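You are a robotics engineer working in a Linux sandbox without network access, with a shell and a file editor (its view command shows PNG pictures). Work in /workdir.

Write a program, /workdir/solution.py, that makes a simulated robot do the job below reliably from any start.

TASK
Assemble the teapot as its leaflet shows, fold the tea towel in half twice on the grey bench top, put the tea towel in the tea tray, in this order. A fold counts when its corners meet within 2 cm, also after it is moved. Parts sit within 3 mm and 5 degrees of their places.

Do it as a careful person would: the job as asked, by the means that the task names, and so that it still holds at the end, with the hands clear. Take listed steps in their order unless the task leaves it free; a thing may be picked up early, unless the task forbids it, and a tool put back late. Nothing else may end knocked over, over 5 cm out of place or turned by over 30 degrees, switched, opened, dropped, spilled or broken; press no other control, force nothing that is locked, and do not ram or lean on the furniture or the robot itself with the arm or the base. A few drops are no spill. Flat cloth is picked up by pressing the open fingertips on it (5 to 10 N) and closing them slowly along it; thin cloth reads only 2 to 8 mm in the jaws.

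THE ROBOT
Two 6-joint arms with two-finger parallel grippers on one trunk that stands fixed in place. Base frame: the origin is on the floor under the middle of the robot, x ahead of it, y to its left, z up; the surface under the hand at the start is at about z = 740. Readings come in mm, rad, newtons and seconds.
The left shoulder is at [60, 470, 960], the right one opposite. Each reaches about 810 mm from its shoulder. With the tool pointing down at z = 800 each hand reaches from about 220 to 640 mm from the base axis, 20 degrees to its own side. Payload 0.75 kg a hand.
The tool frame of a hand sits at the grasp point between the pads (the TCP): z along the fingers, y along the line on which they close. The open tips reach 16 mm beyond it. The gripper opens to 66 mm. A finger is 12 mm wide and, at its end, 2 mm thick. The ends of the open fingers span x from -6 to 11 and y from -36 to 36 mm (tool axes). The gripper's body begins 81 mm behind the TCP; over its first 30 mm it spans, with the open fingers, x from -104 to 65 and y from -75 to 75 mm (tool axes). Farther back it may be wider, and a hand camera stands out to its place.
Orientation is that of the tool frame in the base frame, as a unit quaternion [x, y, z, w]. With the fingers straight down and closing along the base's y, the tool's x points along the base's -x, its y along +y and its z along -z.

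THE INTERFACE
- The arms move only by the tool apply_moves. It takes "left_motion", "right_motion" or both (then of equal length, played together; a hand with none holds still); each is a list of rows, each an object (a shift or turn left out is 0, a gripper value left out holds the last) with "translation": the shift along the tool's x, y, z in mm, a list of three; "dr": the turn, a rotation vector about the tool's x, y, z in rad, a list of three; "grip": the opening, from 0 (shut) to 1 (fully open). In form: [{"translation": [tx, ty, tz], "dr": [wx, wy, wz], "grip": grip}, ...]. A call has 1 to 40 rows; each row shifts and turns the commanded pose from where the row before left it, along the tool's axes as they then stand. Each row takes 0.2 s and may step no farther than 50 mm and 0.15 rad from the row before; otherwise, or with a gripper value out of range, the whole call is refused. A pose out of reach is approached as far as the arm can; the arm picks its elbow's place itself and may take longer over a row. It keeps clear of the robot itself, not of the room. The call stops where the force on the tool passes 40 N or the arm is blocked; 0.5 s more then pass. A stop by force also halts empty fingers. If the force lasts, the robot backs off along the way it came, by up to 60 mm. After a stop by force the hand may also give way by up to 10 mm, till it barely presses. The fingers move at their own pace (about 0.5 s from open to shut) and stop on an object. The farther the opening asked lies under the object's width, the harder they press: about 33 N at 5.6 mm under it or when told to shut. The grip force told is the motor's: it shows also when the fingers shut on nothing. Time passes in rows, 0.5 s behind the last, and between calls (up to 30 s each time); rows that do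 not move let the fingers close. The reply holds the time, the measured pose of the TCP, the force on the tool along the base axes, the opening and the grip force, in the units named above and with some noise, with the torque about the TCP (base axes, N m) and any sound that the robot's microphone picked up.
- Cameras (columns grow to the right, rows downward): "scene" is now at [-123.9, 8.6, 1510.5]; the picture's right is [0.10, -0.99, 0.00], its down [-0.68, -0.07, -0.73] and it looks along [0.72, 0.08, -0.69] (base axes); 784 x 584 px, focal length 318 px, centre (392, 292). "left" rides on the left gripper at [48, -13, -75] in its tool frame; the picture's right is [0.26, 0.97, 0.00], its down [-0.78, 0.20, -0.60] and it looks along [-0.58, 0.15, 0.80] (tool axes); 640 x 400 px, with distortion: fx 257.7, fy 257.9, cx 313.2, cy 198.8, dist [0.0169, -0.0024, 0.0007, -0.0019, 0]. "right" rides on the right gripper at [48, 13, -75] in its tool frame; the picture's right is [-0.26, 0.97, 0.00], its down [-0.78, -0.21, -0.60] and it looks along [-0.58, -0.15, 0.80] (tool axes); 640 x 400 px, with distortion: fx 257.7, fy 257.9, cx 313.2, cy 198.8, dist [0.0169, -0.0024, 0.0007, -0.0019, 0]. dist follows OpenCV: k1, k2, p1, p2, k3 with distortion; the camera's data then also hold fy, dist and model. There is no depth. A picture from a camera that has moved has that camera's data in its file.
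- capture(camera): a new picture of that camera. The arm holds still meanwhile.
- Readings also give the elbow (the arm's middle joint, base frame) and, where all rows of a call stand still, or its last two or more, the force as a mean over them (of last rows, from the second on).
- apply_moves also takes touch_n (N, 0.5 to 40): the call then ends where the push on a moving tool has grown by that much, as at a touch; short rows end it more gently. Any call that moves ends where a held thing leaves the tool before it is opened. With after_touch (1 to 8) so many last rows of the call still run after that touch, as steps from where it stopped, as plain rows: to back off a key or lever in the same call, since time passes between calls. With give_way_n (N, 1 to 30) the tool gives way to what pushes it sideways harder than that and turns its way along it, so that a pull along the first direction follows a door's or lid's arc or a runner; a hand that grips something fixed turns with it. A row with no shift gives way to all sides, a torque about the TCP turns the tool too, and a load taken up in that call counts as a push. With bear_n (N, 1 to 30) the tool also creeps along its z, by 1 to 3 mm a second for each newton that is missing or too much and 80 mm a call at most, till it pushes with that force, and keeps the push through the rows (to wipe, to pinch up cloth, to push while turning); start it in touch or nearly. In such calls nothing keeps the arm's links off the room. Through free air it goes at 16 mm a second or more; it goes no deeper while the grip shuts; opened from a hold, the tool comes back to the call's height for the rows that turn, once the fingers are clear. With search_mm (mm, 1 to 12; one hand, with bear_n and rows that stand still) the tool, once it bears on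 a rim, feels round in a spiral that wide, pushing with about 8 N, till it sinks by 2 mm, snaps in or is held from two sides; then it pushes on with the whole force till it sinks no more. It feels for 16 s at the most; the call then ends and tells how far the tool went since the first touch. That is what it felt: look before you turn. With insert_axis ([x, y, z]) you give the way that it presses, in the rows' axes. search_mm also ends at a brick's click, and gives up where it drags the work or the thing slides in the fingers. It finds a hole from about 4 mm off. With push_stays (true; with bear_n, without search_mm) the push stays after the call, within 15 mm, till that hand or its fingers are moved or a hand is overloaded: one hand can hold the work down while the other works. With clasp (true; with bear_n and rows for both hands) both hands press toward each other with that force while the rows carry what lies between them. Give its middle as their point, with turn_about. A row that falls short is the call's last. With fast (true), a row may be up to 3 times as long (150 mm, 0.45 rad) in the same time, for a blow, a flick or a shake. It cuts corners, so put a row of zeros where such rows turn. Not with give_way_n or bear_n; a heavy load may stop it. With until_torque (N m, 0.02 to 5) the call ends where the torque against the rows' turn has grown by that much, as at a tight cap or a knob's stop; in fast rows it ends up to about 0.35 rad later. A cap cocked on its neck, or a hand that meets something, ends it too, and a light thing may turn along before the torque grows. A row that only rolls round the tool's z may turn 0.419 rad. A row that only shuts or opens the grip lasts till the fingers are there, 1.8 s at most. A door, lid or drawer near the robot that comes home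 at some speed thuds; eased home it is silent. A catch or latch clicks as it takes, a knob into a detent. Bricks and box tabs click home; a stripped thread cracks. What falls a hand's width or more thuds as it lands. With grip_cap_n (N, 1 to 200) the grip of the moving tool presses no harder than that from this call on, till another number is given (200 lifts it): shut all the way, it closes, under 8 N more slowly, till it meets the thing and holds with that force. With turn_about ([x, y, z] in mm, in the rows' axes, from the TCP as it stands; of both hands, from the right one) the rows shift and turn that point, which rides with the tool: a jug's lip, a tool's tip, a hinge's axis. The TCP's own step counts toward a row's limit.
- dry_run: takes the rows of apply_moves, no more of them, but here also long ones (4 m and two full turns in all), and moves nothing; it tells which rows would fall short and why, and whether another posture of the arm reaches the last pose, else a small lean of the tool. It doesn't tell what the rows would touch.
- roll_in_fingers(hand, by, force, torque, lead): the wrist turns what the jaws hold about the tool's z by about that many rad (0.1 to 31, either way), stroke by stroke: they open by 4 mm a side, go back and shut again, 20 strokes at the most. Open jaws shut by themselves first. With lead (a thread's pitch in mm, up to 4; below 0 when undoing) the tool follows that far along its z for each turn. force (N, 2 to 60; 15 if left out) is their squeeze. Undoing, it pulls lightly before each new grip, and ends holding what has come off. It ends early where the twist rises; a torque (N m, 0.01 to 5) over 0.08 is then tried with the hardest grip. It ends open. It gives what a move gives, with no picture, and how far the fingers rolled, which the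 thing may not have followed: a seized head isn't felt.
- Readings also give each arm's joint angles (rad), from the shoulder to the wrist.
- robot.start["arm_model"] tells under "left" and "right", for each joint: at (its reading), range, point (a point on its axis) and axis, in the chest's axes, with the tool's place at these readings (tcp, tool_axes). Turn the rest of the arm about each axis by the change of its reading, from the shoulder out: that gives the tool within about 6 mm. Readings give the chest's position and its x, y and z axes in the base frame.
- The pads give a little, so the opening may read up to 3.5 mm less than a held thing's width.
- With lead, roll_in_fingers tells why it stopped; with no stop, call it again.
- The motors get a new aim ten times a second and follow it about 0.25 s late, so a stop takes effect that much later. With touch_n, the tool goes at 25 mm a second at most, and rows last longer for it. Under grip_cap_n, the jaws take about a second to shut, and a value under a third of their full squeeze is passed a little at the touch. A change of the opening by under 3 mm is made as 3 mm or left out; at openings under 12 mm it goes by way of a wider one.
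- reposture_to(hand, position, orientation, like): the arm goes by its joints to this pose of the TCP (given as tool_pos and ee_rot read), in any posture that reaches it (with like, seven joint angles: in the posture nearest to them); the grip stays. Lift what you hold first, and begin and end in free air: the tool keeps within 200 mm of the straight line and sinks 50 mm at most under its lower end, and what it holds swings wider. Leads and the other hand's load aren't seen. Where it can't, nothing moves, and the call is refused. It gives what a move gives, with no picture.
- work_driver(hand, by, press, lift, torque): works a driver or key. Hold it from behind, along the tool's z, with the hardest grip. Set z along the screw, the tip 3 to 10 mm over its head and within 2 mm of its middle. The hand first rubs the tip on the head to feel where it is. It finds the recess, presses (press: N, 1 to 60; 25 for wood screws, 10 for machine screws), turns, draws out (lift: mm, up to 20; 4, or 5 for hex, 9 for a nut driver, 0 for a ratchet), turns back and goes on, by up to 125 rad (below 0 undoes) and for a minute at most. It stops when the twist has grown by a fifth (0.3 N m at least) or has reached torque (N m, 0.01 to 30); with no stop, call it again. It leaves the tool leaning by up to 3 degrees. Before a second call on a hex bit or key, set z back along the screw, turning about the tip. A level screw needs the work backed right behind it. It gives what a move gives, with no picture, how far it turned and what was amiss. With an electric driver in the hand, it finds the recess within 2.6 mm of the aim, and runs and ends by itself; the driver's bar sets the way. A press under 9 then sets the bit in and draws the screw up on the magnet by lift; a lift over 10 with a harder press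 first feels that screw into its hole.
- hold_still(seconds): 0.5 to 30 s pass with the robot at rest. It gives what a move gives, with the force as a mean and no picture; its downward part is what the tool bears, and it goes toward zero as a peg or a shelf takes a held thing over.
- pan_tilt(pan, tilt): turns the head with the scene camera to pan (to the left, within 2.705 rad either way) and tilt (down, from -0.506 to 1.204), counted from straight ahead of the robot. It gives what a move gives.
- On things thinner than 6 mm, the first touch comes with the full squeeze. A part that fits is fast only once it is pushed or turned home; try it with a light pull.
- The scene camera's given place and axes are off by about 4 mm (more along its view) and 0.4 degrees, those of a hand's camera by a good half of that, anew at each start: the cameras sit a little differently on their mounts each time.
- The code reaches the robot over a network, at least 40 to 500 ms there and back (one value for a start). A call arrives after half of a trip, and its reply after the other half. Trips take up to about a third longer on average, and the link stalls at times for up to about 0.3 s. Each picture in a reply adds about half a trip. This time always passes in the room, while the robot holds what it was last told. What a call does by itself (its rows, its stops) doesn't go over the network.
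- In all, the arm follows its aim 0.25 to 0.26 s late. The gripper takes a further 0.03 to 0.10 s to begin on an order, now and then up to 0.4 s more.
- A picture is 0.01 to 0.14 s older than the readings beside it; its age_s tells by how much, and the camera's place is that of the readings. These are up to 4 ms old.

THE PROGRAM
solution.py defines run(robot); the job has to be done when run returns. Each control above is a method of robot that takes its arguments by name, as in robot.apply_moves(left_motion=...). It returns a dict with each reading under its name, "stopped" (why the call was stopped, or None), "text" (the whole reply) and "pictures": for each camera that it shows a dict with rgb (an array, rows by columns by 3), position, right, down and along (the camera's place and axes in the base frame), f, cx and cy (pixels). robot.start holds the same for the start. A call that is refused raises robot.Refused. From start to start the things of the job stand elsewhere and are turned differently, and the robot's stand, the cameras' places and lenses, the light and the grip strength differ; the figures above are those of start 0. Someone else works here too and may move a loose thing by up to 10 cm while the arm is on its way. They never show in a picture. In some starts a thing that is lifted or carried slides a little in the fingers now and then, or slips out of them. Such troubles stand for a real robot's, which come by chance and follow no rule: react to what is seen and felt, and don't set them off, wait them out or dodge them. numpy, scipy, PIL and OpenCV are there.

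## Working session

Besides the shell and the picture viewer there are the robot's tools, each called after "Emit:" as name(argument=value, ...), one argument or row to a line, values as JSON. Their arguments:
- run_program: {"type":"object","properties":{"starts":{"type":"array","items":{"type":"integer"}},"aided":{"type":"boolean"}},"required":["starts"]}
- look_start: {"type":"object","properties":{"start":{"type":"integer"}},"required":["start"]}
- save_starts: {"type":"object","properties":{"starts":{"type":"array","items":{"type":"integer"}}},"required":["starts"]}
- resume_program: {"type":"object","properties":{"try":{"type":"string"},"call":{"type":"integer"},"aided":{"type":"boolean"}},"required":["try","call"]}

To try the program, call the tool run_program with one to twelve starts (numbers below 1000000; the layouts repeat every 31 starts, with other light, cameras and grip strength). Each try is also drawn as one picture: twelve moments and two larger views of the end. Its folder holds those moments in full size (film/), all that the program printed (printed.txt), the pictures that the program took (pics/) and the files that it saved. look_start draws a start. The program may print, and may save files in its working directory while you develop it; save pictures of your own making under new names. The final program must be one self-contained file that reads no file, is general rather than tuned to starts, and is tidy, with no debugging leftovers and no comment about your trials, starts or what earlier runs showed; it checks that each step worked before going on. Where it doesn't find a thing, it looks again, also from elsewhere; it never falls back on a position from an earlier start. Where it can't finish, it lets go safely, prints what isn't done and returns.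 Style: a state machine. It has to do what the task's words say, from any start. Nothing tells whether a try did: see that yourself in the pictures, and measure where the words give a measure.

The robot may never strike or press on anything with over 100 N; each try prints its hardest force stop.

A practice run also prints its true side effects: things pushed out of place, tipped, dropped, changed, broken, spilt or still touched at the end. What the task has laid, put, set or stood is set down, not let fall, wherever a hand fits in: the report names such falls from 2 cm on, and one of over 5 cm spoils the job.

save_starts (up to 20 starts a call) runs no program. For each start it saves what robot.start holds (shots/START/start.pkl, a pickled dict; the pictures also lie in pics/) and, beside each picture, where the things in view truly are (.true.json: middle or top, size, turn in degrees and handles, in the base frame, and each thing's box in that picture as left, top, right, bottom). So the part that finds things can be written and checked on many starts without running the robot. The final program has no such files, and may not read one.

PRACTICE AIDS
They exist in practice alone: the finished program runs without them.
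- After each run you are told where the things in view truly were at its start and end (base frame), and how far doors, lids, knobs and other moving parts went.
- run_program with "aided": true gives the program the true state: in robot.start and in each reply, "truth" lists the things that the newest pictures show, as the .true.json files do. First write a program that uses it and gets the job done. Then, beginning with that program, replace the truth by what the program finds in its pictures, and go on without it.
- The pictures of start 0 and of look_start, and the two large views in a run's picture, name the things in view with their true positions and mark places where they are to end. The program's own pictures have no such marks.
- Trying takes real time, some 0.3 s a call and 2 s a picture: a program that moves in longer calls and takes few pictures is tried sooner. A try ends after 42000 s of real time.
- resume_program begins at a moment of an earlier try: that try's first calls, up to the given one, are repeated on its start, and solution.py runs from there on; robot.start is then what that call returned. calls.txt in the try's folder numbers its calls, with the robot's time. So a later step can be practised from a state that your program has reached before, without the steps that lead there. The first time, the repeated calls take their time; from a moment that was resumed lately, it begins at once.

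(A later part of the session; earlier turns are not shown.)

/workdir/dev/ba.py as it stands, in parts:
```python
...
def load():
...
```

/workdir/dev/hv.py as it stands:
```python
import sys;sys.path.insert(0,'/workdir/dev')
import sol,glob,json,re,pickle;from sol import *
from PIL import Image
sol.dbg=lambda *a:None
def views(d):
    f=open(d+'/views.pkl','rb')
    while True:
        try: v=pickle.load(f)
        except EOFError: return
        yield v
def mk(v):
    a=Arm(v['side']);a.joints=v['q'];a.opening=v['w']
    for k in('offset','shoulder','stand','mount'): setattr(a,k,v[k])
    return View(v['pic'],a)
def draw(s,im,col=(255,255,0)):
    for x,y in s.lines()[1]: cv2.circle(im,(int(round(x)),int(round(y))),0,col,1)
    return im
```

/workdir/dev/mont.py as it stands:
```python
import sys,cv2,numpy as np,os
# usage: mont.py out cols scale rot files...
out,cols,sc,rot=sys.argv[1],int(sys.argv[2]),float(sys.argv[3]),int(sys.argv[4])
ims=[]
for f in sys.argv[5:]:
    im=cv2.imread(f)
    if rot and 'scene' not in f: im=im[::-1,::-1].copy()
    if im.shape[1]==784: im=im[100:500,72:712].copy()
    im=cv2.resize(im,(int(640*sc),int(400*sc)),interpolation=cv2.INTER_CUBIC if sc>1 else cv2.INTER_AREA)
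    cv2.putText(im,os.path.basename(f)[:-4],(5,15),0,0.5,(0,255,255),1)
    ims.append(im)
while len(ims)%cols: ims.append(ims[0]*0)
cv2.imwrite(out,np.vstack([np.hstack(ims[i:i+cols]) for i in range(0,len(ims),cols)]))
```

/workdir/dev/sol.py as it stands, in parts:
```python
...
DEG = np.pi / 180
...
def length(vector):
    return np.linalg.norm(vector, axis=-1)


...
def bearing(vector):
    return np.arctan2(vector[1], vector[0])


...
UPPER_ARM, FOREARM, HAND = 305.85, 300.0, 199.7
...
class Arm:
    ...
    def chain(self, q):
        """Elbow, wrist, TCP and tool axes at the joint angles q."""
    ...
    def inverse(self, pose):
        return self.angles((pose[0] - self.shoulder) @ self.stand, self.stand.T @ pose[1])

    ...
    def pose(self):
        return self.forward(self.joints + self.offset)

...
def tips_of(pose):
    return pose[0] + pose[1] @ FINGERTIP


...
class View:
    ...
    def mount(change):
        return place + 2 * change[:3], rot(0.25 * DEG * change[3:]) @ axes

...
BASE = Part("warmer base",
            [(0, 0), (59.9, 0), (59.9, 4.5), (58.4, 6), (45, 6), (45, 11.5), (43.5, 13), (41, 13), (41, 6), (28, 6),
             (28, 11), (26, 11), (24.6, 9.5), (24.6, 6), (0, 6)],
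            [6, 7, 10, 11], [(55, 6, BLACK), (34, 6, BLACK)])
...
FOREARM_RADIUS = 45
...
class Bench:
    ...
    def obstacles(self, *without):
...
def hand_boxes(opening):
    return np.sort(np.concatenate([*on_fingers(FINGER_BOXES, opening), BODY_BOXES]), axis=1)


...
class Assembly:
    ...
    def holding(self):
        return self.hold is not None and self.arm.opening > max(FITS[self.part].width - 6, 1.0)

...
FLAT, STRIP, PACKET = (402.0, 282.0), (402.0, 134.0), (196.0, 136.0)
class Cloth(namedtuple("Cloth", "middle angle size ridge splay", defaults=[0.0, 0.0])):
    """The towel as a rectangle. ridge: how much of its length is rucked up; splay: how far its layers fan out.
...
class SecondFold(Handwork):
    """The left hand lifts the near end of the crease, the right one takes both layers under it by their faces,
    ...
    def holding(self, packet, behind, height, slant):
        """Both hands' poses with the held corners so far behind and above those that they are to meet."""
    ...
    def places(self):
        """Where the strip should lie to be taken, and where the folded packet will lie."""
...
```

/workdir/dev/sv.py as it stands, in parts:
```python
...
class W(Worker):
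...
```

```bash
cd /workdir && cat dev/dbg.py; cat dev/lg.sh; sh dev/lg.sh runs/064_start190 "STATE look_at_towel" "zzz" "^towel\|^tray\|^leaflet" | cut -c1-200 | head -80
```

```text
import pickle, time
np.set_printoptions(precision=1, suppress=True, linewidth=220)
_LOG = []
_ST = {"t": 0.0, "n": 0, "truth": {}, "dump": []}


def dbg(*a):
    line = f"[{_ST['n']} {_ST['t']:.0f}] " + " ".join(f"{x:.2f}" if isinstance(x, (float, np.floating)) else str(x) for x in a)
    with open("log.txt", "a") as f:
        f.write(line + "\n")


def dbg_reply(r, rows, options):
    x = [l for l in r["text"].split("\n") if not l.startswith(("t:", "left_", "right_", "chest", "head")) and "joints allow" not in l and "as much as was asked" not in l]
    if x:
        dbg("TEXT", x)


def truth(name):
    return _ST["truth"].get(name)


def dbg_true(name):
    name = name if isinstance(name, str) else name.name.split()[-1]
    t = truth(name)
    if t is None:
        return ""
    if "own_corners" in t:
        c = np.array(t["own_corners"])
        d = lambda i, j: round(float(np.linalg.norm(c[i] - c[j])))
        return f"TRUE {c.astype(int).tolist()} top {t['top_z']} sides {length(np.array(t['corners']) - np.roll(t['corners'], 1, 0)).astype(int)} open {t['lies_open']} d01 {d(0,1)} d23 {d(2,3)} d03 {d(0,3)} d12 {d(1,2)} d02 {d(0,2)} d13 {d(1,3)} " + str({k: v for k, v in t.items() if k not in ('name', 'corners', 'own_corners', 'top_z', 'lies_open', 'centre')})
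    return f"TRUE {t.get('centre', t.get('top'))} z {t.get('foot_top_z')} tilt {t.get('tilt')} yaw {t.get('yaw')}"


class Spy:
    def __init__(self, robot):
        self._r = robot
        self.start = robot.start
        self.Refused = robot.Refused
        self._note(robot.start)

    def _note(self, r):
        if r.get("t") is not None:
            _ST["t"] = r["t"]
        for t in r.get("truth") or []:
            _ST["truth"][t["name"].split()[-1] if t["name"] != "tea tray" else "teatray"] = t

    def __getattr__(self, name):
        def call(**k):
            r = getattr(self._r, name)(**k)
            _ST["n"] += 1
            self._note(r)
            return r
        return call


def dbg_view(pic, arm):
    import sys
    with open("views.pkl", "ab") as f:
        pickle.dump(dict(n=_ST["n"], tag=sys._getframe(2).f_code.co_name, pic=pic, side=arm.side, q=arm.joints, w=arm.opening, offset=arm.offset, shoulder=arm.shoulder, stand=arm.stand, mount=arm.mount, truth=dict(_ST["truth"])), f)
    return View(pic, arm)


def dbg_state(w):
    b = w.bench
    s = dict(arms=[dict(vars(a)) for a in w.arms], scene=w.scene_error, feet={p.name: f for p, f in b.feet.items()}, rest={k: v for k, v in vars(b).items() if k not in ("feet", "fallen")})
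    pickle.dump(s, open(f"state{_ST['n']}.pkl", "wb"))


def dbg_restore(w):
    import base64
    S = pickle.loads(base64.b64decode(STATES))
    s = min(S, key=lambda s: sum(length(a.joints - d["joints"]) for a, d in zip(w.arms, s["arms"])) + abs(s.get("t", _ST["t"]) - _ST["t"]) / 100)
    for a, d in zip(w.arms, s["arms"]):
        vars(a).update({k: d[k] for k in ("offset", "shoulder", "stand", "mount", "slack") if k in d})
    if "scene" in s:
        w.scene_error = s["scene"]
        w.bench.feet = {p: s["feet"][p.name] for p in PARTS}
        vars(w.bench).update(s["rest"])
    return s


def dbg_job(j, state):
    w = j.worker; b = w.bench
    if state.__name__ in ("survey", "check_part", "hand_over", "seat_part", "pick_part", "next_part"): return
    s = dict(arms=[dict(vars(a)) for a in w.arms], scene=w.scene_error, feet={p.name: f for p, f in b.feet.items()}, rest={k: v for k, v in vars(b).items() if k not in ("feet", "fallen")},
             state=state.__name__, built=len(j.assembly.built), towel=j.towel and tuple(j.towel), goal=j.goal and tuple(j.goal), to_do=j.to_do, t=_ST["t"])
    pickle.dump(s, open(f"state{_ST['n']}.pkl", "wb"))


def dbg_run(robot):
    j = Job(Spy(robot))
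    if robot.start["t"] > 5:
        s = dbg_restore(j.worker); j.assembly.built = PARTS[:s.get("built", 7)]; j.to_do = s.get("to_do", j.to_do[1:])
        j.towel, j.goal = [s.get(k) and Cloth(*s[k]) for k in ("towel", "goal")]
        j.on_failure = j.let_go_of_towel if len(j.assembly.built) == 7 else j.look_for_parts
        j.survey = getattr(j, globals().get("BEGIN") or s.get("state", "look_at_towel"))
    if globals().get("END"):
        r = j.reached
        def reached(n):
            r(n)
            if n <= END: raise KeyboardInterrupt
        j.reached = reached
    try:
        j.run()
    except KeyboardInterrupt:
        pass


def dbg_corner(merit, best, cloth, along, across):
    t = truth("towel"); k = best.corner(along, across); near = ""
    if t:
        c = np.array(t["own_corners"]); near = ((c - k) @ rot_z(best.angle))[length(c - k) < 45].round(1).tolist()
    dbg("corner", along, across, merit, k, "moved", (k - cloth.corner(along, across))[:2], (best.angle - cloth.angle) / DEG, "true-seen", near)


def dbg_snap(w, cams, name):
    from PIL import Image
    for cam in cams.split():
        im = w.picture(cam)["rgb"]
        Image.fromarray(im if cam == "scene" else im[::-1, ::-1]).save(f"s{_ST['n']:03d}_{cam}_{name}.png")
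    dbg(name, dbg_true("towel"), [(tips_of(a.pose), a.opening) for a in w.arms if a.pose[0][2] < 1020])


def dbg_variant(n):
    import os, re
    m = re.search(r"start(\d+)", os.getcwd())
    k = int(m[1]) if m else int.from_bytes(os.urandom(1))
    if m: dbg("VARIANT", k % n, os.getcwd())
    return k % n
# lg.sh dir start-pattern end-pattern [exclude]
awk "/$2/{p=1} p&&/$3/{exit} p" runs/$1/log.txt | egrep -v "likeliest|\] (towel|tray|leaflet) |${4:-zzzz}" | sed 's/array//g; s/np.float64//g; s/{}//; s/ open [0-9.]* d01.*d13 [0-9]*//; s/  */ /g; s/741\. //; s/[(),]//g; s/^\[\([0-9]*\) [0-9]*\]/\1/; s/\([0-9][0-9][0-9]\)\.[0-9]*/\1/g' | cut -c1-${W:-190}awk: fatal: cannot open file `runs/runs/064_start190/log.txt' for reading: No such file or directory
```

```bash
cd /workdir && sh dev/lg.sh 064_start190 "STATE look_at_towel" "zzz" "pressed|shut" | cut -c1-200 | head -70
cat > dev/r190.py <<'E'
from sv import *
s=pickle.load(open('runs/064_start190/state406.pkl','rb'));w=W(s)
for a,d in zip(w.arms,s['arms']): print(d['offset']/DEG)
print(w.bench.feet[BASE],w.bench.handle/DEG)
j=json.load(open('runs/063_start190/pics/442_right.json'))
ax=np.column_stack([j[k] for k in('right','down','along')]);R=ax@w.right.mount[1].T;p=np.array(j['position'])-R@w.right.mount[0]
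print(tips_of((p,R)),bearing(-R[:,0])/DEG)
f=SecondFold(w);sol.dbg=print
st,pk=f.places();sol.dbg=lambda *a:None
ob=w.bench.obstacles()
def parts(arm,pose,opening,obstacles):
    points = (obstacles - pose[0]) @ pose[1]
    gaps = [length(points - np.clip(points, low, high)).min() for low, high in hand_boxes(opening)]
    elbow, wrist = arm.chain(arm.inverse(pose))[:2]
    shares = np.clip((obstacles - elbow) @ (wrist - elbow) / FOREARM ** 2, 0, 1)
    return np.array([min(gaps[:8]),*gaps[8:], length(obstacles - elbow - shares[:, None] * (wrist - elbow)).min() - FOREARM_RADIUS]).round()
for pt in (f.TOP,(159,172,-2),(110, 118, -5), (64, 80, -10), (27, 48, -22), (7, 30, -35),(-35,30,-35)):
    h=f.holding(pk,*pt);l=h[w.left]
    print(pt,tips_of(h[w.right]),tips_of(l),round(np.arcsin(-l[1][2,0])/DEG),(w.left.inverse(l)/DEG).round(),parts(w.left,l,5,ob))
E
python dev/r190.py
```

```text
331 STATE look_at_towel
335 see TRUE [[185 -286 741] [464 -320 741] [517 80 741] [238 110 744]] top 744 sides [280 399 281 403] []
335 around teapot 0.71 [428 190 785 ] 0.00 -2.78 TRUE [431 191 831] z [785 877] tilt 0 yaw 179
335 SEE [346 -98.1] 82.59 [406 305] 0.89
335 STATE fold_once
339 corner -1 1 0.93 [518 80.1 ] moved [ 6.7 -2.9] 0.00 true-seen [[0.4 -1.7 0.0]]
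339 corner -1 -1 0.93 [237 112 ] moved [ 5.2 -6.7] 0.00 true-seen [[2.6 0.8 3.0]]
342 corner 1 1 0.91 [ 466 -318 ] moved [ 6.7 -2.9] 0.00 true-seen [[1.9 -2.6 0.0]]
342 corner 1 -1 0.90 [ 184 -283 ] moved [ 4.4 -4.6] 0.00 true-seen [[2.1 0.3 0.0]]
342 strip place 22.85 [ 330 -112 ] -90.00 31.00
351 pinched TRUE [[208 -293 741] [444 -319 741] [499 80 741] [260 107 744]] top 759 sides [240 403 237 402] [[377  79.2 742] 2.4 [ 328 -286 741] 2.0]
354 hanging TRUE [[320 -306 784] [328 -301 782] [388 97 782] [372 92 779]] top 923 sides [121 428 9 402] [[374 83.5 905 ] 2.4 [ 327 -286 907] 2.0]
358 laid TRUE [[260 -319 743] [263 -312 741] [267 91 741] [261 84 746]] top 766 sides [397 117 410 121] [[383 73.2 750] 2.4 [ 381 -297 747] 2.0]
359 close 99 obst 22.85 ['left' 12 [-50.6 71.9 26.9 9.2 92.6 38.9]]
360 STATE look_at_towel
360 close 99 obst 49.21 ['left' 3 [-49.9 64.5 16.1 7.9 109 37.9]]
364 see TRUE [[259 -319 743] [262 -312 741] [266 90 741] [260 84 746]] top 755 sides [397 133 409 137] []
364 around teapot 0.69 [428 190 785 ] 0.00 22.07 TRUE [431 191 831] z [785 877] tilt 0 yaw 179
364 SEE [ 327 -112 ] 89.39 [409 152] 0.90
364 fold place 15.06 [ 557 -168 ] [370 -60. 741] -30.00 0.00 47.43 21.53
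364 STATE slide_towel
364 slide ['left' 11 'right' 11] 11 [ 557 -168 ] -30.00 18.62
374 slid [[ 1.  -0.9 2.8] [ 1.8 -2.2 0.7] [-5.9 -1.2 3.8] [1.5 1.  1.3]]
375 off {'left': [-0.5 2.1 -7.8]}
375 STATE look_at_towel
375 close 99 obst 92.68 ['right' 3 [ 19.  62.3 23.  10.2 80.  -35.7]]
379 see TRUE [[694 -331 743] [690 -325 741] [346 -119 741] [349 -128 746]] top 755 sides [397 133 407 138] []
379 around teapot 0.71 [430 190 785 ] 0.00 17.24 TRUE [431 191 831] z [785 877] tilt 0 yaw 179
379 SEE [ 551 -168] 149 [147 409] 0.89
379 fold place 15.06 [ 557 -168 ] [370 -60. 741] -30.00 0.00 47.43 21.53
379 STATE take_end
383 corner -1 1 0.89 [411 -0.2 ] moved [-1.2 7.7] 0.00 true-seen []
394 off {'left': [ -0.9 7.4 -11.2]}
399 tent TRUE [[684 -318 743] [680 -313 741] [334 -106 741] [337 -113 744]] top 826 sides [386 132 409 138] [[406 -44.6 812] 2.7 [346  -77.7 797] 44.4]
399 close 16.67 obst 9.87 []
401 under TRUE [[684 -318 743] [680 -313 741] [337 -110 744] [340 -118 748]] top 826 sides [386 131 404 138] [[406 -44.6 812] 2.7 [ 383  -106 758] 44.4]
401 close 11.88 obst 36.68 []
406 scooped TRUE [[678 -318 743] [676 -313 741] [343 -105 767] [347 -111 769]] top 793 sides [377 122 397 137] [[419 -22.  777] 2.7 [374 -92.3 756] 2.6]
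406 STATE fold_again
406 fold place 15.06 [ 557 -168 ] [370 -60. 741] -30.00 0.00 47.43 21.53
407 off {'right': [-1.2 3.5 -9.2]}
410 top TRUE [[423 -167 743] [420 -161 741] [211 -37 962] [217 -41 956]] top 971 sides [337 126 317 137] [[264 54.4 957] 2.7 [221 -9.7 941] 2.6]
412 near TRUE [[423 -167 743] [420 -161 741] [264 -70 932] [267 -74 928]] top 933 sides [187 142 220 137] [[315 24.8 919] 2.7 [279  -44.9 911] 2.6]
413 corner 1 -1 0.87 [ 422 -166 ] moved [1.9 1.2] 0.00 true-seen [[0.4 -0.2 2.0] [-5.2 3.5 0.0]]
413 more 5.01
416 down TRUE [[423 -167 743] [420 -161 741] [410 -154 790] [414 -156 781]] top 791 sides [181 141 197 137] [[450 -51.1 779 ] 2.7 [ 412 -122 771] 2.6]
420 low TRUE [[423 -167 743] [420 -161 741] [410 -154 790] [414 -156 781]] top 791 sides [179 141 199 138] [[463 -18.9 808] 25.2 [ 412 -122 772 ] 2.6]
423 open TRUE [[423 -167 743] [420 -161 741] [415 -166 765] [421 -166 758]] top 768 sides [205 141 199 128] [[463 -18.9 808] 25.2 [ 424 -127 763 ] 25.2]
425 free TRUE [[423 -167 742] [420 -161 741] [418 -170 746] [420 -171 744]] top 761 sides [205 141 198 134] [[463 -18.9 808] 25.2 [ 448 -142 762] 25.2]
426 STATE look_at_towel
430 see TRUE [[423 -167 742] [420 -161 741] [418 -170 746] [420 -171 744]] top 761 sides [205 141 198 134] []
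430 around teapot 0.70 [428 190 785 ] 0.00 22.69 TRUE [431 191 831] z [785 877] tilt 0 yaw 179
430 SEE [389 -60.2] 144 [148 215] 0.88
430 STATE slide_towel
430 slide ['right' 19] 19 [ 354 -202 ] 111 20.91
437 slid [[0.9 4.2 4.4] [0.8 4.6 2.4]]
438 off {'right': [ 0.2 -3.5 -7. ]}
438 STATE look_at_towel
442 see TRUE [[387 -94 742] [386 -100 741] [393 -93 746] [392 -92 744]] top 761 sides [198 136 204 141] []
442 around teapot 0.71 [430 190 785 ] 0.00 17.07 TRUE [431 191 831] z [785 877] tilt 0 yaw 179
442 SEE [ 363 -206] 108 [160 212] 0.87
442 STATE put_in_tray
446 corner -1 1 0.93 [ 324 -324 ] moved [-5.1 -3.8] 0.00 true-seen []
448 close 99 obst 7.42 []
455 pinched TRUE [[381 -95 742] [380 -100 741] [384 -96 746] [384 -93 744]] top 770 sides [185 139 158 138] [[ 338 -286 742] 4.1]
457 lifted TRUE [[379 -93 742] [378 -98 741] [382 -96 746] [382 -92 744]] top 797 sides [186 139 161 136] [[ 338  -283 776] 4.1]
460 towing TRUE [[325 -306 742] [327 -308 741] [330 -315 750] [327 -307 744]] top 800 sides [176 137 157 137] [[ 319 -501 779] 4.1]
462 towed TRUE [[263 -369 748] [266 -368 747] [273 -374 753] [265 -369 750]] top 778 sides [183 140 165 141] [[ 398 -526 754] 3.9]
465 loose TRUE [[262 -369 748] [265 -368 747] [270 -373 752] [264 -369 750]] top 774 sides [192 139 194 137] [[ 406 -532 814] 25.2]
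465 STATE look_at_towel
[-0.6  0.1 -0.2  1.8  1.6 -3.6]
[ 0.5  0.3 -0.6 -1.5  1.7 -2. ]
[430.3 191.3 740. ] 178.0
[276.6  44.6 906. ] 51.26195806014114
fold place 14.12975035167961 [ 560.5 -158.8  741. ] [370. -70. 741.] -25.0 4.854997189985356e-15 32.35204876904477 22.66598878957248
(224, 210, -15) [219.2 -36.1 951. ] [253.   36.4 959. ] -5 [-47.  26.  90. -55.  60.   3.] [119. 112. 142. 155. 142. 165.]
(159, 172, -2) [278.1 -63.6 913. ] [311.9   8.9 921. ] -5 [-44.  40.  76. -54.  63.   5.] [104.  69. 118. 126. 106. 115.]
(110, 118, -5) [322.5 -84.3 859. ] [356.3 -11.8 867. ] -5 [-42.  53.  64. -54.  63.   6.] [79. 45. 92. 90. 69. 69.]
(64, 80, -10) [ 364.2 -103.7  821. ] [398.  -31.2 829. ] -5 [-41.  65.  47. -53.  67.   4.] [70. 34. 99. 71. 50. 48.]
(27, 48, -22) [ 397.7 -119.3  789. ] [431.6 -46.8 797. ] 5 [-40.  71.  41. -54.  60.  12.] [ 78.  49. 103.  59.  40.  24.]
(7, 30, -35) [ 415.9 -127.8  771. ] [449.7 -55.3 779. ] 15 [-43.  71.  43. -48.  50.  15.] [ 89.  60. 110.  68.  39.  29.]
(-35, 30, -35) [ 453.9 -145.6  771. ] [487.7 -73.  779. ] 30 [-42.  73.  42. -55.  39.  31.] [113.  87. 121.  83.  34.  19.]
```

```bash
cd /workdir && cat >> dev/r190.py <<'E'
for ang,y in((-35,20),(-40,20),(-40,10)):
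  pk=Cloth(np.array([370,y,741.]),ang*DEG,PACKET);print(ang,y)
  for pt in (f.TOP,(159,172,-2),(110, 118, -5), (64, 80, -10), (27, 48, -22), (7, 30, -35),(-35,30,-35)):
    h=f.holding(pk,*pt);l=h[w.left]
    print(pt,tips_of(h[w.right]),tips_of(l),round(np.arcsin(-l[1][2,0])/DEG),(w.left.inverse(l)/DEG).round(),parts(w.left,l,5,ob))
E
python dev/r190.py | tail -24
```

```text
-35 20
(224, 210, -15) [227.4  79.6 951. ] [273.3 145.1 959. ] -5 [-32.  22.  96. -50.  76.  19.] [ 93.  84.  94. 143. 108. 163.]
(159, 172, -2) [280.6  42.3 913. ] [326.5 107.8 921. ] 0 [-33.  34.  86. -51.  72.  24.] [ 45.  17.  67.  79.  61. 113.]
(110, 118, -5) [320.8  14.2 859. ] [366.6  79.7 867. ] -5 [-33.  49.  71. -50.  75.  20.] [ 6.  0. 39. 21. 11. 59.]
(64, 80, -10) [358.4 -12.2 821. ] [404.3  53.3 829. ] -5 [-33.  61.  55. -49.  77.  17.] [ 4.  0. 56.  0.  1. 44.]
(27, 48, -22) [388.8 -33.4 789. ] [434.6  32.1 797. ] -5 [-35.  72.  36. -42.  80.   9.] [27. 15. 83.  7. 23. 33.]
(7, 30, -35) [405.1 -44.9 771. ] [451.   20.6 779. ] 0 [-35.  76.  32. -42.  76.  12.] [41. 33. 90. 10. 26. 19.]
(-35, 30, -35) [439.5 -69.  771. ] [485.4  -3.4 779. ] 20 [-35.  73.  41. -50.  59.  31.] [67. 56. 95. 22. 26. 14.]
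-40 20
(224, 210, -15) [233.1  91.8 951. ] [284.5 153.1 959. ] -5 [-31.  25.  92. -47.  82.  22.] [ 84.  73.  95. 134. 102. 159.]
(159, 172, -2) [282.9  50.  913. ] [334.3 111.3 921. ] 0 [-32.  37.  81. -49.  77.  26.] [ 42.  17.  66.  69.  61. 112.]
(110, 118, -5) [320.4  18.5 859. ] [371.9  79.8 867. ] -5 [-33.  52.  65. -48.  80.  21.] [ 5.  0. 48. 18.  9. 65.]
(64, 80, -10) [355.7 -11.1 821. ] [407.1  50.2 829. ] -5 [-36.  64.  47. -41.  81.  13.] [18.  3. 75.  8. 18. 59.]
(27, 48, -22) [384.  -34.8 789. ] [435.4  26.4 797. ] 0 [-36.  73.  35. -42.  79.  15.] [35. 28. 91.  8. 28. 33.]
(7, 30, -35) [399.3 -47.7 771. ] [450.8  13.6 779. ] 5 [-36.  77.  31. -43.  76.  18.] [ 50.  44. 100.  10.  32.  17.]
(-35, 30, -35) [431.5 -74.7 771. ] [482.9 -13.4 779. ] 25 [-36.  74.  39. -52.  59.  39.] [ 75.  63. 105.  32.  22.   9.]
-40 10
(224, 210, -15) [233.1  81.8 951. ] [284.5 143.1 959. ] -5 [-32.  26.  91. -47.  81.  21.] [ 85.  69.  97. 132. 100. 156.]
(159, 172, -2) [282.9  40.  913. ] [334.3 101.3 921. ] 0 [-33.  38.  79. -49.  77.  25.] [ 47.  17.  70.  70.  62. 110.]
(110, 118, -5) [320.4   8.5 859. ] [371.9  69.8 867. ] -5 [-34.  53.  63. -48.  80.  20.] [11.  0. 55. 23. 14. 66.]
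(64, 80, -10) [355.7 -21.1 821. ] [407.1  40.2 829. ] -5 [-36.  65.  44. -41.  82.  12.] [27. 12. 81. 16. 27. 59.]
(27, 48, -22) [384.  -44.8 789. ] [435.4  16.4 797. ] 5 [-36.  70.  40. -43.  74.  20.] [39. 31. 93.  9. 27. 33.]
(7, 30, -35) [399.3 -57.7 771. ] [450.8   3.6 779. ] 10 [-36.  74.  36. -45.  70.  23.] [ 54.  46. 101.  17.  33.  17.]
(-35, 30, -35) [431.5 -84.7 771. ] [482.9 -23.4 779. ] 25 [-36.  76.  35. -51.  60.  37.] [ 84.  71. 115.  41.  28.   8.]
```

```bash
cd /workdir && P=runs/063_start197/pics && ls $P | grep png | tail -22 | tr '\n' ' '; python dev/mont.py /tmp/m.png 3 0.8 0 $(ls $P/*.png | tail -15); cat runs/063_start197/printed.txt
```

```text
330_left.png 341_left.png 343_left.png 345_left.png 357_left.png 360_scene.png 362_left.png 364_left.png 365_right.png 367_right.png 384_scene.png 401_scene.png 416_scene.png 418_left.png 420_left.png 451_right.png 461_scene.png 474_scene.png 476_right.png 478_right.png 495_scene.png 497_scene.png go_to_part: the strainer is not where it was
All done.
```

View /tmp/m.png

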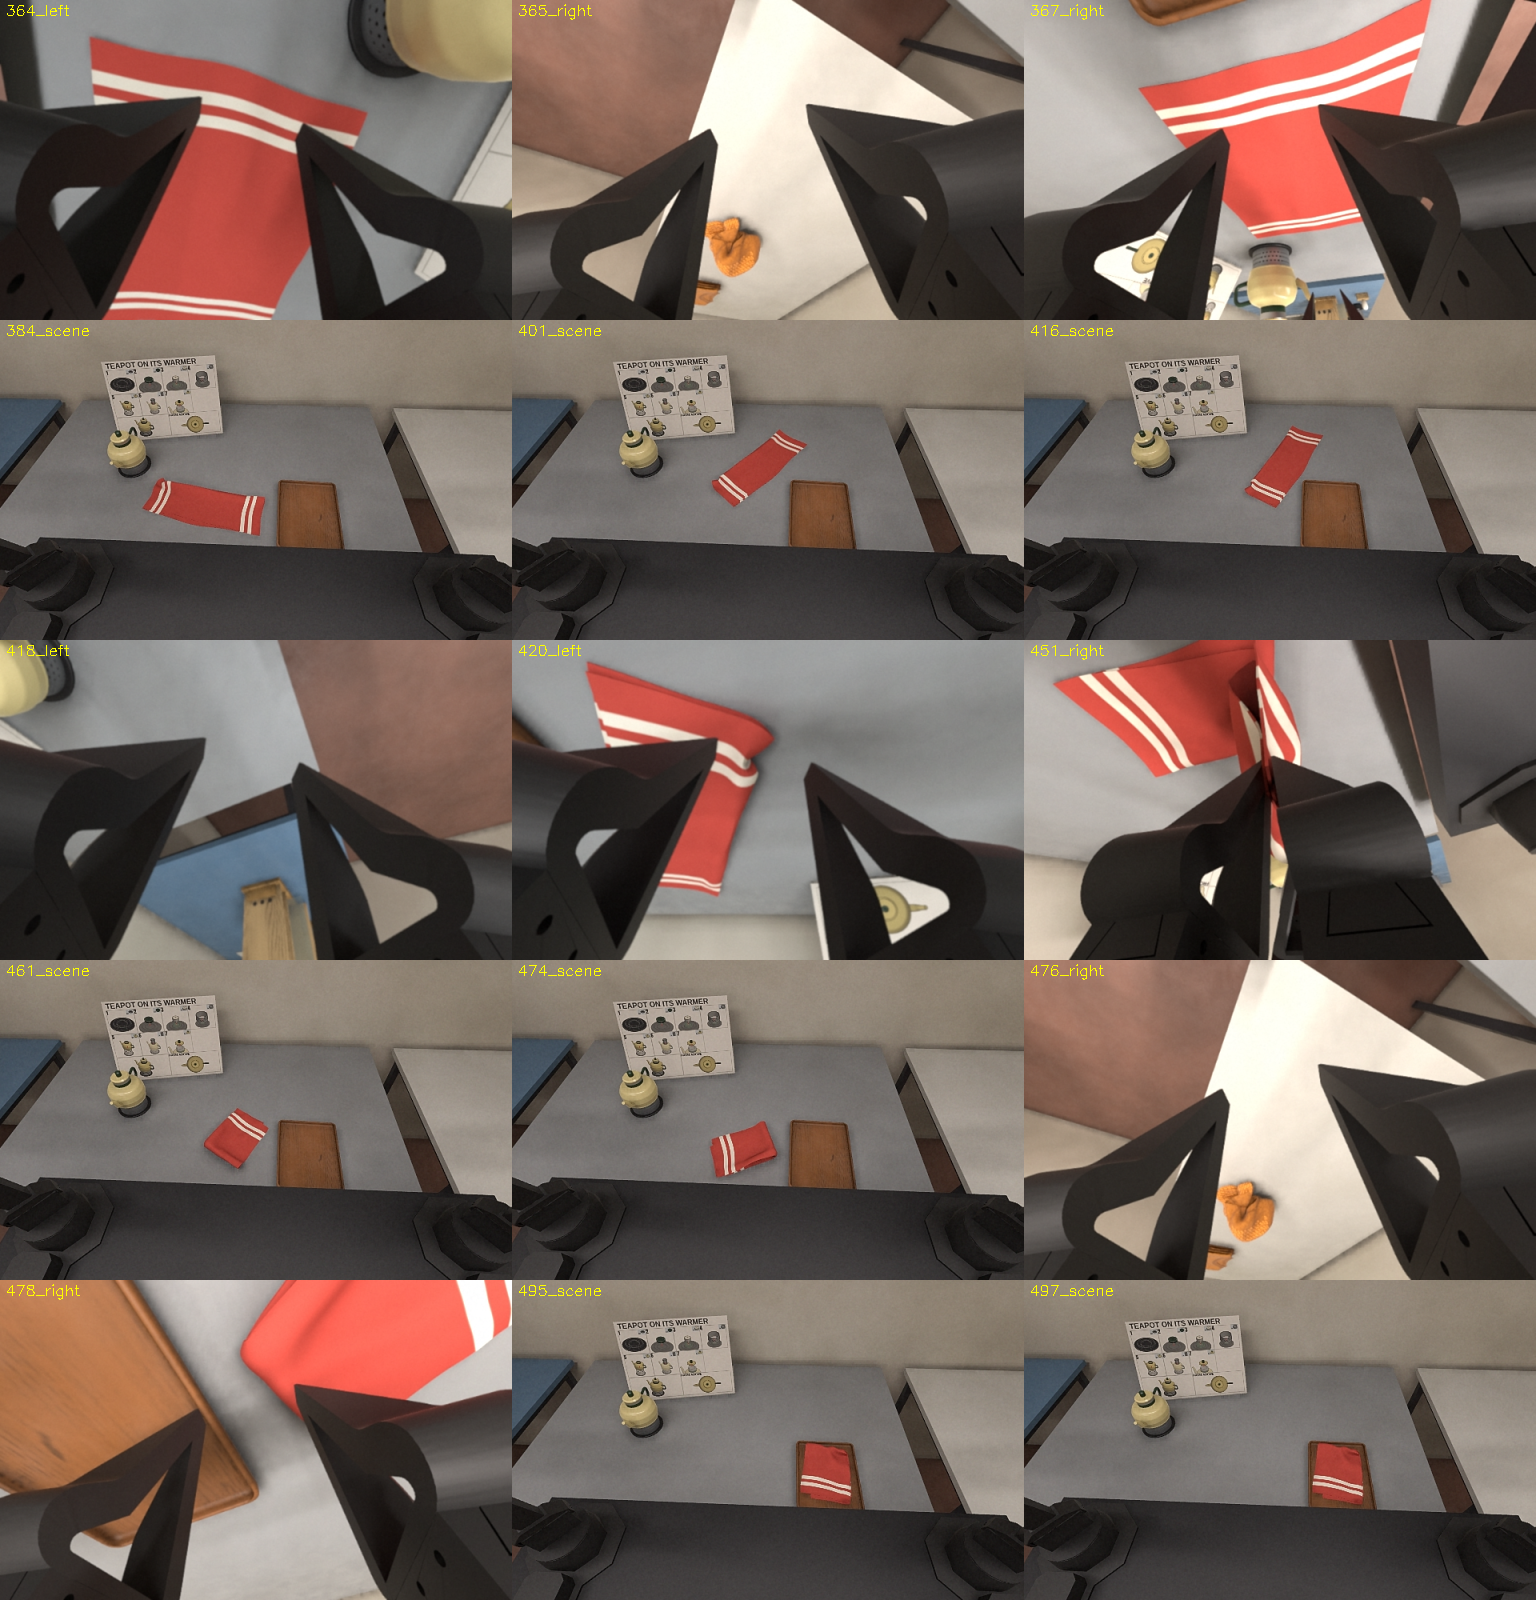

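```bash
cd /workdir && python - <<'E'
import cv2,numpy as np
P='runs/063_start197/pics/'
def c(n,x,y,w,h,s): 
    im=cv2.imread(P+n+'.png')[y:y+h,x:x+w];im=cv2.resize(im,(640,480),interpolation=cv2.INTER_CUBIC);cv2.putText(im,n,(5,15),0,.5,(0,255,255));return im
a=[c('384_scene',235,260,180,135,0),c('451_right',0,0,440,330,0),c('461_scene',305,275,120,90,0),c('495_scene',405,290,140,105,0)]
cv2.imwrite('/tmp/m.png',np.vstack([np.hstack(a[:2]),np.hstack(a[2:])]))
E
sed -n 372,412p runs/063_start197/calls.txt | tr '\n' ';' | sed 's/ s apply_moves//g'; cat dev/tw.py; python dev/tw.py runs/062_* runs/064_*
```

```text
372 842.2 s capture;373 844.4;374 846.1;375 848.4;376 849.8;377 851.1;378 852.5;379 853.8;380 855.2;381 863.8;382 864.9;383 869.5;384 871.0;385 872.6;386 878.8;387 883.9;388 886.5;389 889.2;390 890.4;391 892.1;392 895.7;393 898.2;394 900.0;395 905.5;396 908.1;397 910.8;398 912.0;399 927.9;400 930.9;401 931.1 s capture;402 938.5;403 940.4;404 943.2;405 946.0;406 947.7;407 949.2;408 951.2;409 958.6;410 959.8 s pan_tilt;411 960.0 s capture;412 962.9;import sys,re,glob,numpy as np
# towel gaps by stage, in the frame of the packet (along, across) relative to corner 1
for d in sys.argv[1:]:
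    L=open(d+'/log.txt').read().split('\n');out=[];ang=None
    for l in L:
        m=re.search(r'fold place \S+ \[.*?\] \[.*?\] (\S+)',l)
        if m: ang=np.radians(float(m[1]))
        m=re.match(r'\[(\d+) \d+\] (\w+) .*?TRUE (\[\[.*?\]\]) top (\S+)',l)
        if m:
            c=np.array(eval(m[3]),float);D=np.linalg.norm(c[:,None]-c,axis=2)
            if D.max()<70:
                s=f'{m[2]}:{D.max():.0f}'
                if m[2] in('down','free'):
                    R=np.array([[np.cos(ang),-np.sin(ang)],[np.sin(ang),np.cos(ang)]]);s+=str(((c[[0,2,3],:2]-c[1,:2])@R).round().astype(int).tolist()).replace(' ','')
                out.append(s)
            elif D[0,1]<60 and m[2] in('see','scooped','top'): out.append(f'{m[2]}:{D[0,1]:.0f}/{D[2,3]:.0f}')
        if ' home ' in l and ang is not None: h=[round(float(x)) for x in re.findall(r'\((\S+?)\)',l)];out.append(str(h) if max(h)>10 else '')
        if 'FAILED' in l and ang is not None: out.append('FAIL')
    print(d[5:],*out)
062_start112 see:7/11 see:7/11 scooped:7/9 top:7/13 down:47[[6,0],[-11,1],[-6,3]] low:47 open:28 free:9[[6,0],[5,-7],[5,-7]] see:9 see:9 shut:8 pinched:8 lifted:8 towing:4 towed:8 loose:7 see:7 [21, 43, 23, 18]
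062_start117 see:7/11 see:7/12 scooped:8/26 scooped:7/9 top:7/12 down:49[[6,-2],[-11,1],[-6,2]] low:50 open:29 free:12[[5,-2],[5,-9],[7,-8]] see:12 see:10 see:10 shut:11 pinched:11 lifted:14 towing:18 towed:19 loose:17 see:17 [37, 31, 5, 17] see:17 [28, 37, 29, 25]
062_start118 see:6/10 see:7/9 scooped:7/11 top:7/13 down:44[[6,-2],[-10,-2],[-10,-2]] low:45 open:23 free:13[[6,-2],[7,-10],[9,-10]] see:13 see:13 shut:12 pinched:12 lifted:12 towing:10 towed:12 loose:12 see:12 [22, 29, 36, 21]
062_start119 see:7/13 see:7/12 scooped:7/8 top:7/9 down:51[[6,-3],[-12,3],[-10,2]] low:51 open:28 free:8[[6,-3],[5,-4],[8,-2]] see:8 see:8 shut:7 pinched:7 lifted:7 towing:20 towed:20 loose:19 see:19 [17, 27, 36, 16]
062_start120 see:6/10 see:7/9 scooped:6/9 top:6/13 down:47[[6,0],[-17,-4],[-9,-3]] low:45 open:18 free:11[[6,-2],[0,-11],[3,-9]] see:11 see:10 shut:7 pinched:7 lifted:7 towing:9 towed:10 loose:10 see:10 [22, 28, 34, 21]
062_start121 see:8/10 see:10/10 scooped:8/9 top:8/10 down:46[[8,-1],[-9,0],[-2,3]] low:46 open:25 free:11[[8,-1],[4,-8],[7,-8]] see:11 see:11 shut:10 pinched:10 lifted:9 towing:11 towed:11 loose:13 see:13 [2, -19, 25, 9] see:7 [9, 25, 42, 17] see:7 [34, 28, 27, 32]
062_start122 see:6/9 see:7/9 scooped:5/9 top:5/12 down:49[[5,-2],[-14,-4],[-5,-2]] low:49 open:35 free:12[[5,-2],[5,-10],[6,-10]] see:12 see:12 shut:9 pinched:9 lifted:10 towing:7 towed:9 loose:9 see:9 [20, 41, 26, 6] see:9 [32, 36, 28, 31]
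062_start123 see:6/11 see:7/12 scooped:7/8 top:7/11 down:53[[7,-1],[-8,1],[-4,-1]] low:51 open:26 free:14[[8,-1],[10,-5],[11,-7]] see:14 see:14 shut:12 pinched:12 lifted:11 towing:15 towed:16 loose:13 see:13 [39, 29, 10, 16]
062_start124 see:8/11 see:7/11 scooped:6/10 top:6/10 down:43[[5,-2],[-12,-2],[-7,0]] low:42 open:24 free:10[[5,-2],[-3,-8],[-2,-8]] see:10 see:10 shut:10 pinched:10 lifted:10 towing:18 towed:14 loose:14 see:14 [25, 43, 12, 15]
062_start125 see:6/11 see:7/11 scooped:7/6 top:7/9 down:38[[7,-2],[-15,0],[-12,0]] low:38 open:16 free:18[[7,-2],[-9,-8],[-6,-7]] see:18 see:16 see:17 shut:16 pinched:16 lifted:17 towing:20 towed:15 loose:15 see:15 [6, 20, 41, 14] see:15 [25, 31, 35, 28]
062_start126 see:6/11 see:7/10 scooped:7/6 top:6/11 down:50[[6,-1],[-13,-3],[-10,-3]] low:49 open:34 free:13[[6,0],[4,-11],[5,-11]] see:13 see:11 see:11 shut:9 pinched:9 lifted:9 towing:15 towed:15 loose:12 see:12 [44, 25, 5, 16] see:12 [27, 29, 37, 30]
062_start135 see:8/11 see:7/12 scooped:6/8 top:6/7 down:39[[6,-3],[-9,-1],[-5,2]] low:39 open:23 free:7[[6,-3],[0,-5],[4,-5]] see:7 see:7 shut:6 pinched:6 lifted:6 towing:10 towed:6 loose:6 see:6 [15, 8, 23, 10] see:6 [30, 31, 31, 25]
064_start190 see:8/10 see:7/11 scooped:6/7 top:7/9 down:50[[6,-4],[-12,1],[-8,1]] low:50 open:25 free:10[[6,-4],[3,-9],[5,-9]] see:10 see:11 shut:9 pinched:9 lifted:8 towing:13 towed:12 loose:10 see:10 [37, 15, 7, 13] see:10 [20, 28, 38, 22]
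064_start191 see:7/10 see:8/10 see:7/10 scooped:7/11 top:7/12 down:44[[7,-2],[-12,-2],[-7,-2]] low:45 open:24 free:11[[7,-2],[2,-10],[3,-11]] see:11 see:11 see:11 shut:10 pinched:10 lifted:10 towing:8 towed:9 loose:8 see:8 [3, 16, 41, 11] see:9 [30, 31, 35, 31]
064_start197 see:7/12 see:7/12 scooped:7/9 top:7/10 down:37[[7,-2],[-10,-5],[-8,-2]] low:37 open:14 free:9[[6,-3],[-2,-8],[-2,-8]] see:9 see:10 shut:11 pinched:11 lifted:12 towing:18 towed:17 loose:15 see:15 [19, 11, 24, 14]
```

View /tmp/m.png

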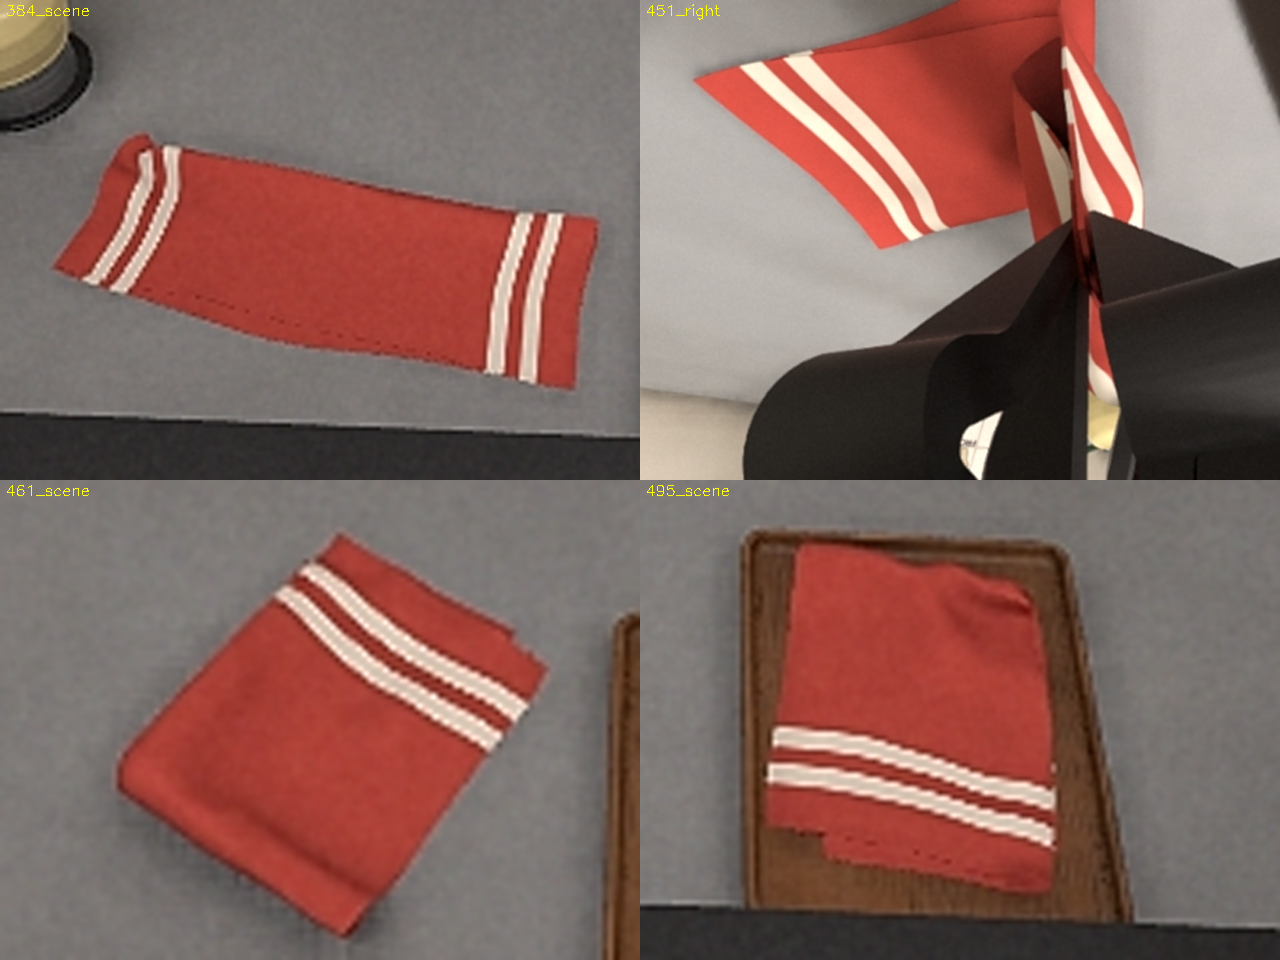

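```bash
cd /workdir && P=runs/064_start197 && python dev/mont.py /tmp/m.png 3 0.8 0 $P/s*_tent.png $P/s*_under.png $P/s*_scooped.png $P/s*_top.png $P/s*_near.png $P/s*_down.png $P/s*left_low.png $P/s*_free.png; cat dev/tw2.py dev/sc.py dev/tw3.py
```

```text
import sys,re,glob,numpy as np
# fold 2 in the packet's frame, relative to the tail corner at the first look
for d in sys.argv[1:]:
    L=open(d+'/log.txt').read().split('\n');ang=None;o=None
    print(d[5:])
    for l in L:
        m=re.search(r'fold place \S+ \[.*?\] (\[.*?\]) (\S+)',l)
        if m: ang=np.radians(float(m[2]));pl=m[1]+m[2]
        m=re.match(r'\[(\d+) \d+\] (near|down|open|free|see|low) .*?TRUE (\[\[.*?\]\]) top (\S+)',l)
        if m and (m[2]!='see' or o is not None):
            c=np.array(eval(m[3]),float)
            if o is None: o=np.r_[(c[0,:2]+c[1,:2])/2,740];print('   ',pl)
            R=np.array([[np.cos(ang),-np.sin(ang),0],[np.sin(ang),np.cos(ang),0],[0,0,1]])
            f=lambda p:str(((p-o)@R).round().astype(int).tolist()).replace(' ','')
            t=[np.array(eval(x)) for x in re.findall(r'array\((\[.*?\])\)',l)]
            D=np.linalg.norm(c[:,None]-c,axis=2).max()
            print('   ',m[2],'tail',f(c[:2].mean(0)),'top',f(c[2:].mean(0)),'tips',*[f(x) for x in t],'max %.0f'%D)
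            if m[2]=='see': o=None
import sys,re,glob,numpy as np
# scoop geometry in the strip's frame, relative to the left tips at the tent
for d in sys.argv[1:]:
    L=open(d+'/log.txt').read().split('\n');seen=None
    for l in L:
        m=re.search(r'\] SEE \[.*?\] (\S+)',l)
        if m: ang=np.radians((float(m[1])+90)%180-90);R=np.array([[np.cos(ang),-np.sin(ang),0],[np.sin(ang),np.cos(ang),0],[0,0,1]])
        m=re.search(r'corner -1 -1 (\S+) \[(.*?)\]',l)
        if m: seen=np.array(m[2].split(),float);mer=m[1]
        m=re.match(r'\[(\d+) \d+\] (tent|under|scooped) .*?TRUE (\[\[.*?\]\]) top (\S+)',l)
        if m:
            c=np.array(eval(m[3]),float);t=[np.array(eval(x)) for x in re.findall(r'array\((\[.*?\])\)',l)]
            f=lambda p:str(((p-o)@R).round().astype(int).tolist()).replace(' ','')
            if m[2]=='tent': o=np.r_[t[0][:2],740];s=f"{d[5:].replace('start','')} Lz{t[0][2]-740:.0f} c{f(c[2])}{f(c[3])} seen{f(seen)[:-3] if seen is not None else ''}]"
            elif m[2]=='under': s+=f" under{f(t[1])}"
            else: print(s,f"shut{f(t[1])} c{f(c[2])}{f(c[3])} span {np.linalg.norm(t[0]-t[1]):.0f}",re.findall(r'\), ([\d.]+)\)',l)[-1])
import sys,re,glob,numpy as np
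# tow: corners relative to the bottom one, in the packet's frame (along, across), frame from the diagonal
DI=np.arctan2(136,-196)
for d in sys.argv[1:]:
    L=open(d+'/log.txt').read().split('\n');on=False;out=[];last=None;ang=None
    for l in L:
        if 'STATE put_in_tray' in l: on=True;pre=last
        m=re.match(r'\[(\d+) \d+\] (see|pinched|lifted|towing|over|towed|loose) .*?TRUE (\[\[.*?\]\]) top (\S+)',l)
        if m:
            c=np.array(eval(m[3]),float);last=c
            if on and np.linalg.norm(c[:,None]-c,axis=2).max()<70:
                t=[np.array(eval(x)) for x in re.findall(r'array\((\[.*?\])\)',l)]
                if t: v=t[-1]-c.mean(0);ang=np.arctan2(v[1],v[0])-DI
                if ang is None: continue
                R=np.array([[np.cos(ang),-np.sin(ang)],[np.sin(ang),np.cos(ang)]])
                f=lambda c:(c[:,:2]-c[1,:2])@R
                if not out: base=f(pre);out.append('pre'+str(base[[0,3,2]].round().astype(int).tolist()).replace(' ','')+' w%s'%re.findall(r'\), (\S+?)\)\]',l)[-1])
                out.append(m[2][:6]+str((f(c)-base)[[0,3,2]].round().astype(int).tolist()).replace(' ','')+('%.0f'%np.degrees(ang%(2*np.pi)) if t else ' =%.0f'%np.linalg.norm(c[:,None]-c,axis=2).max()))
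                if m[2]=='see': on=False
    if out: print(d[5:],*out)
```

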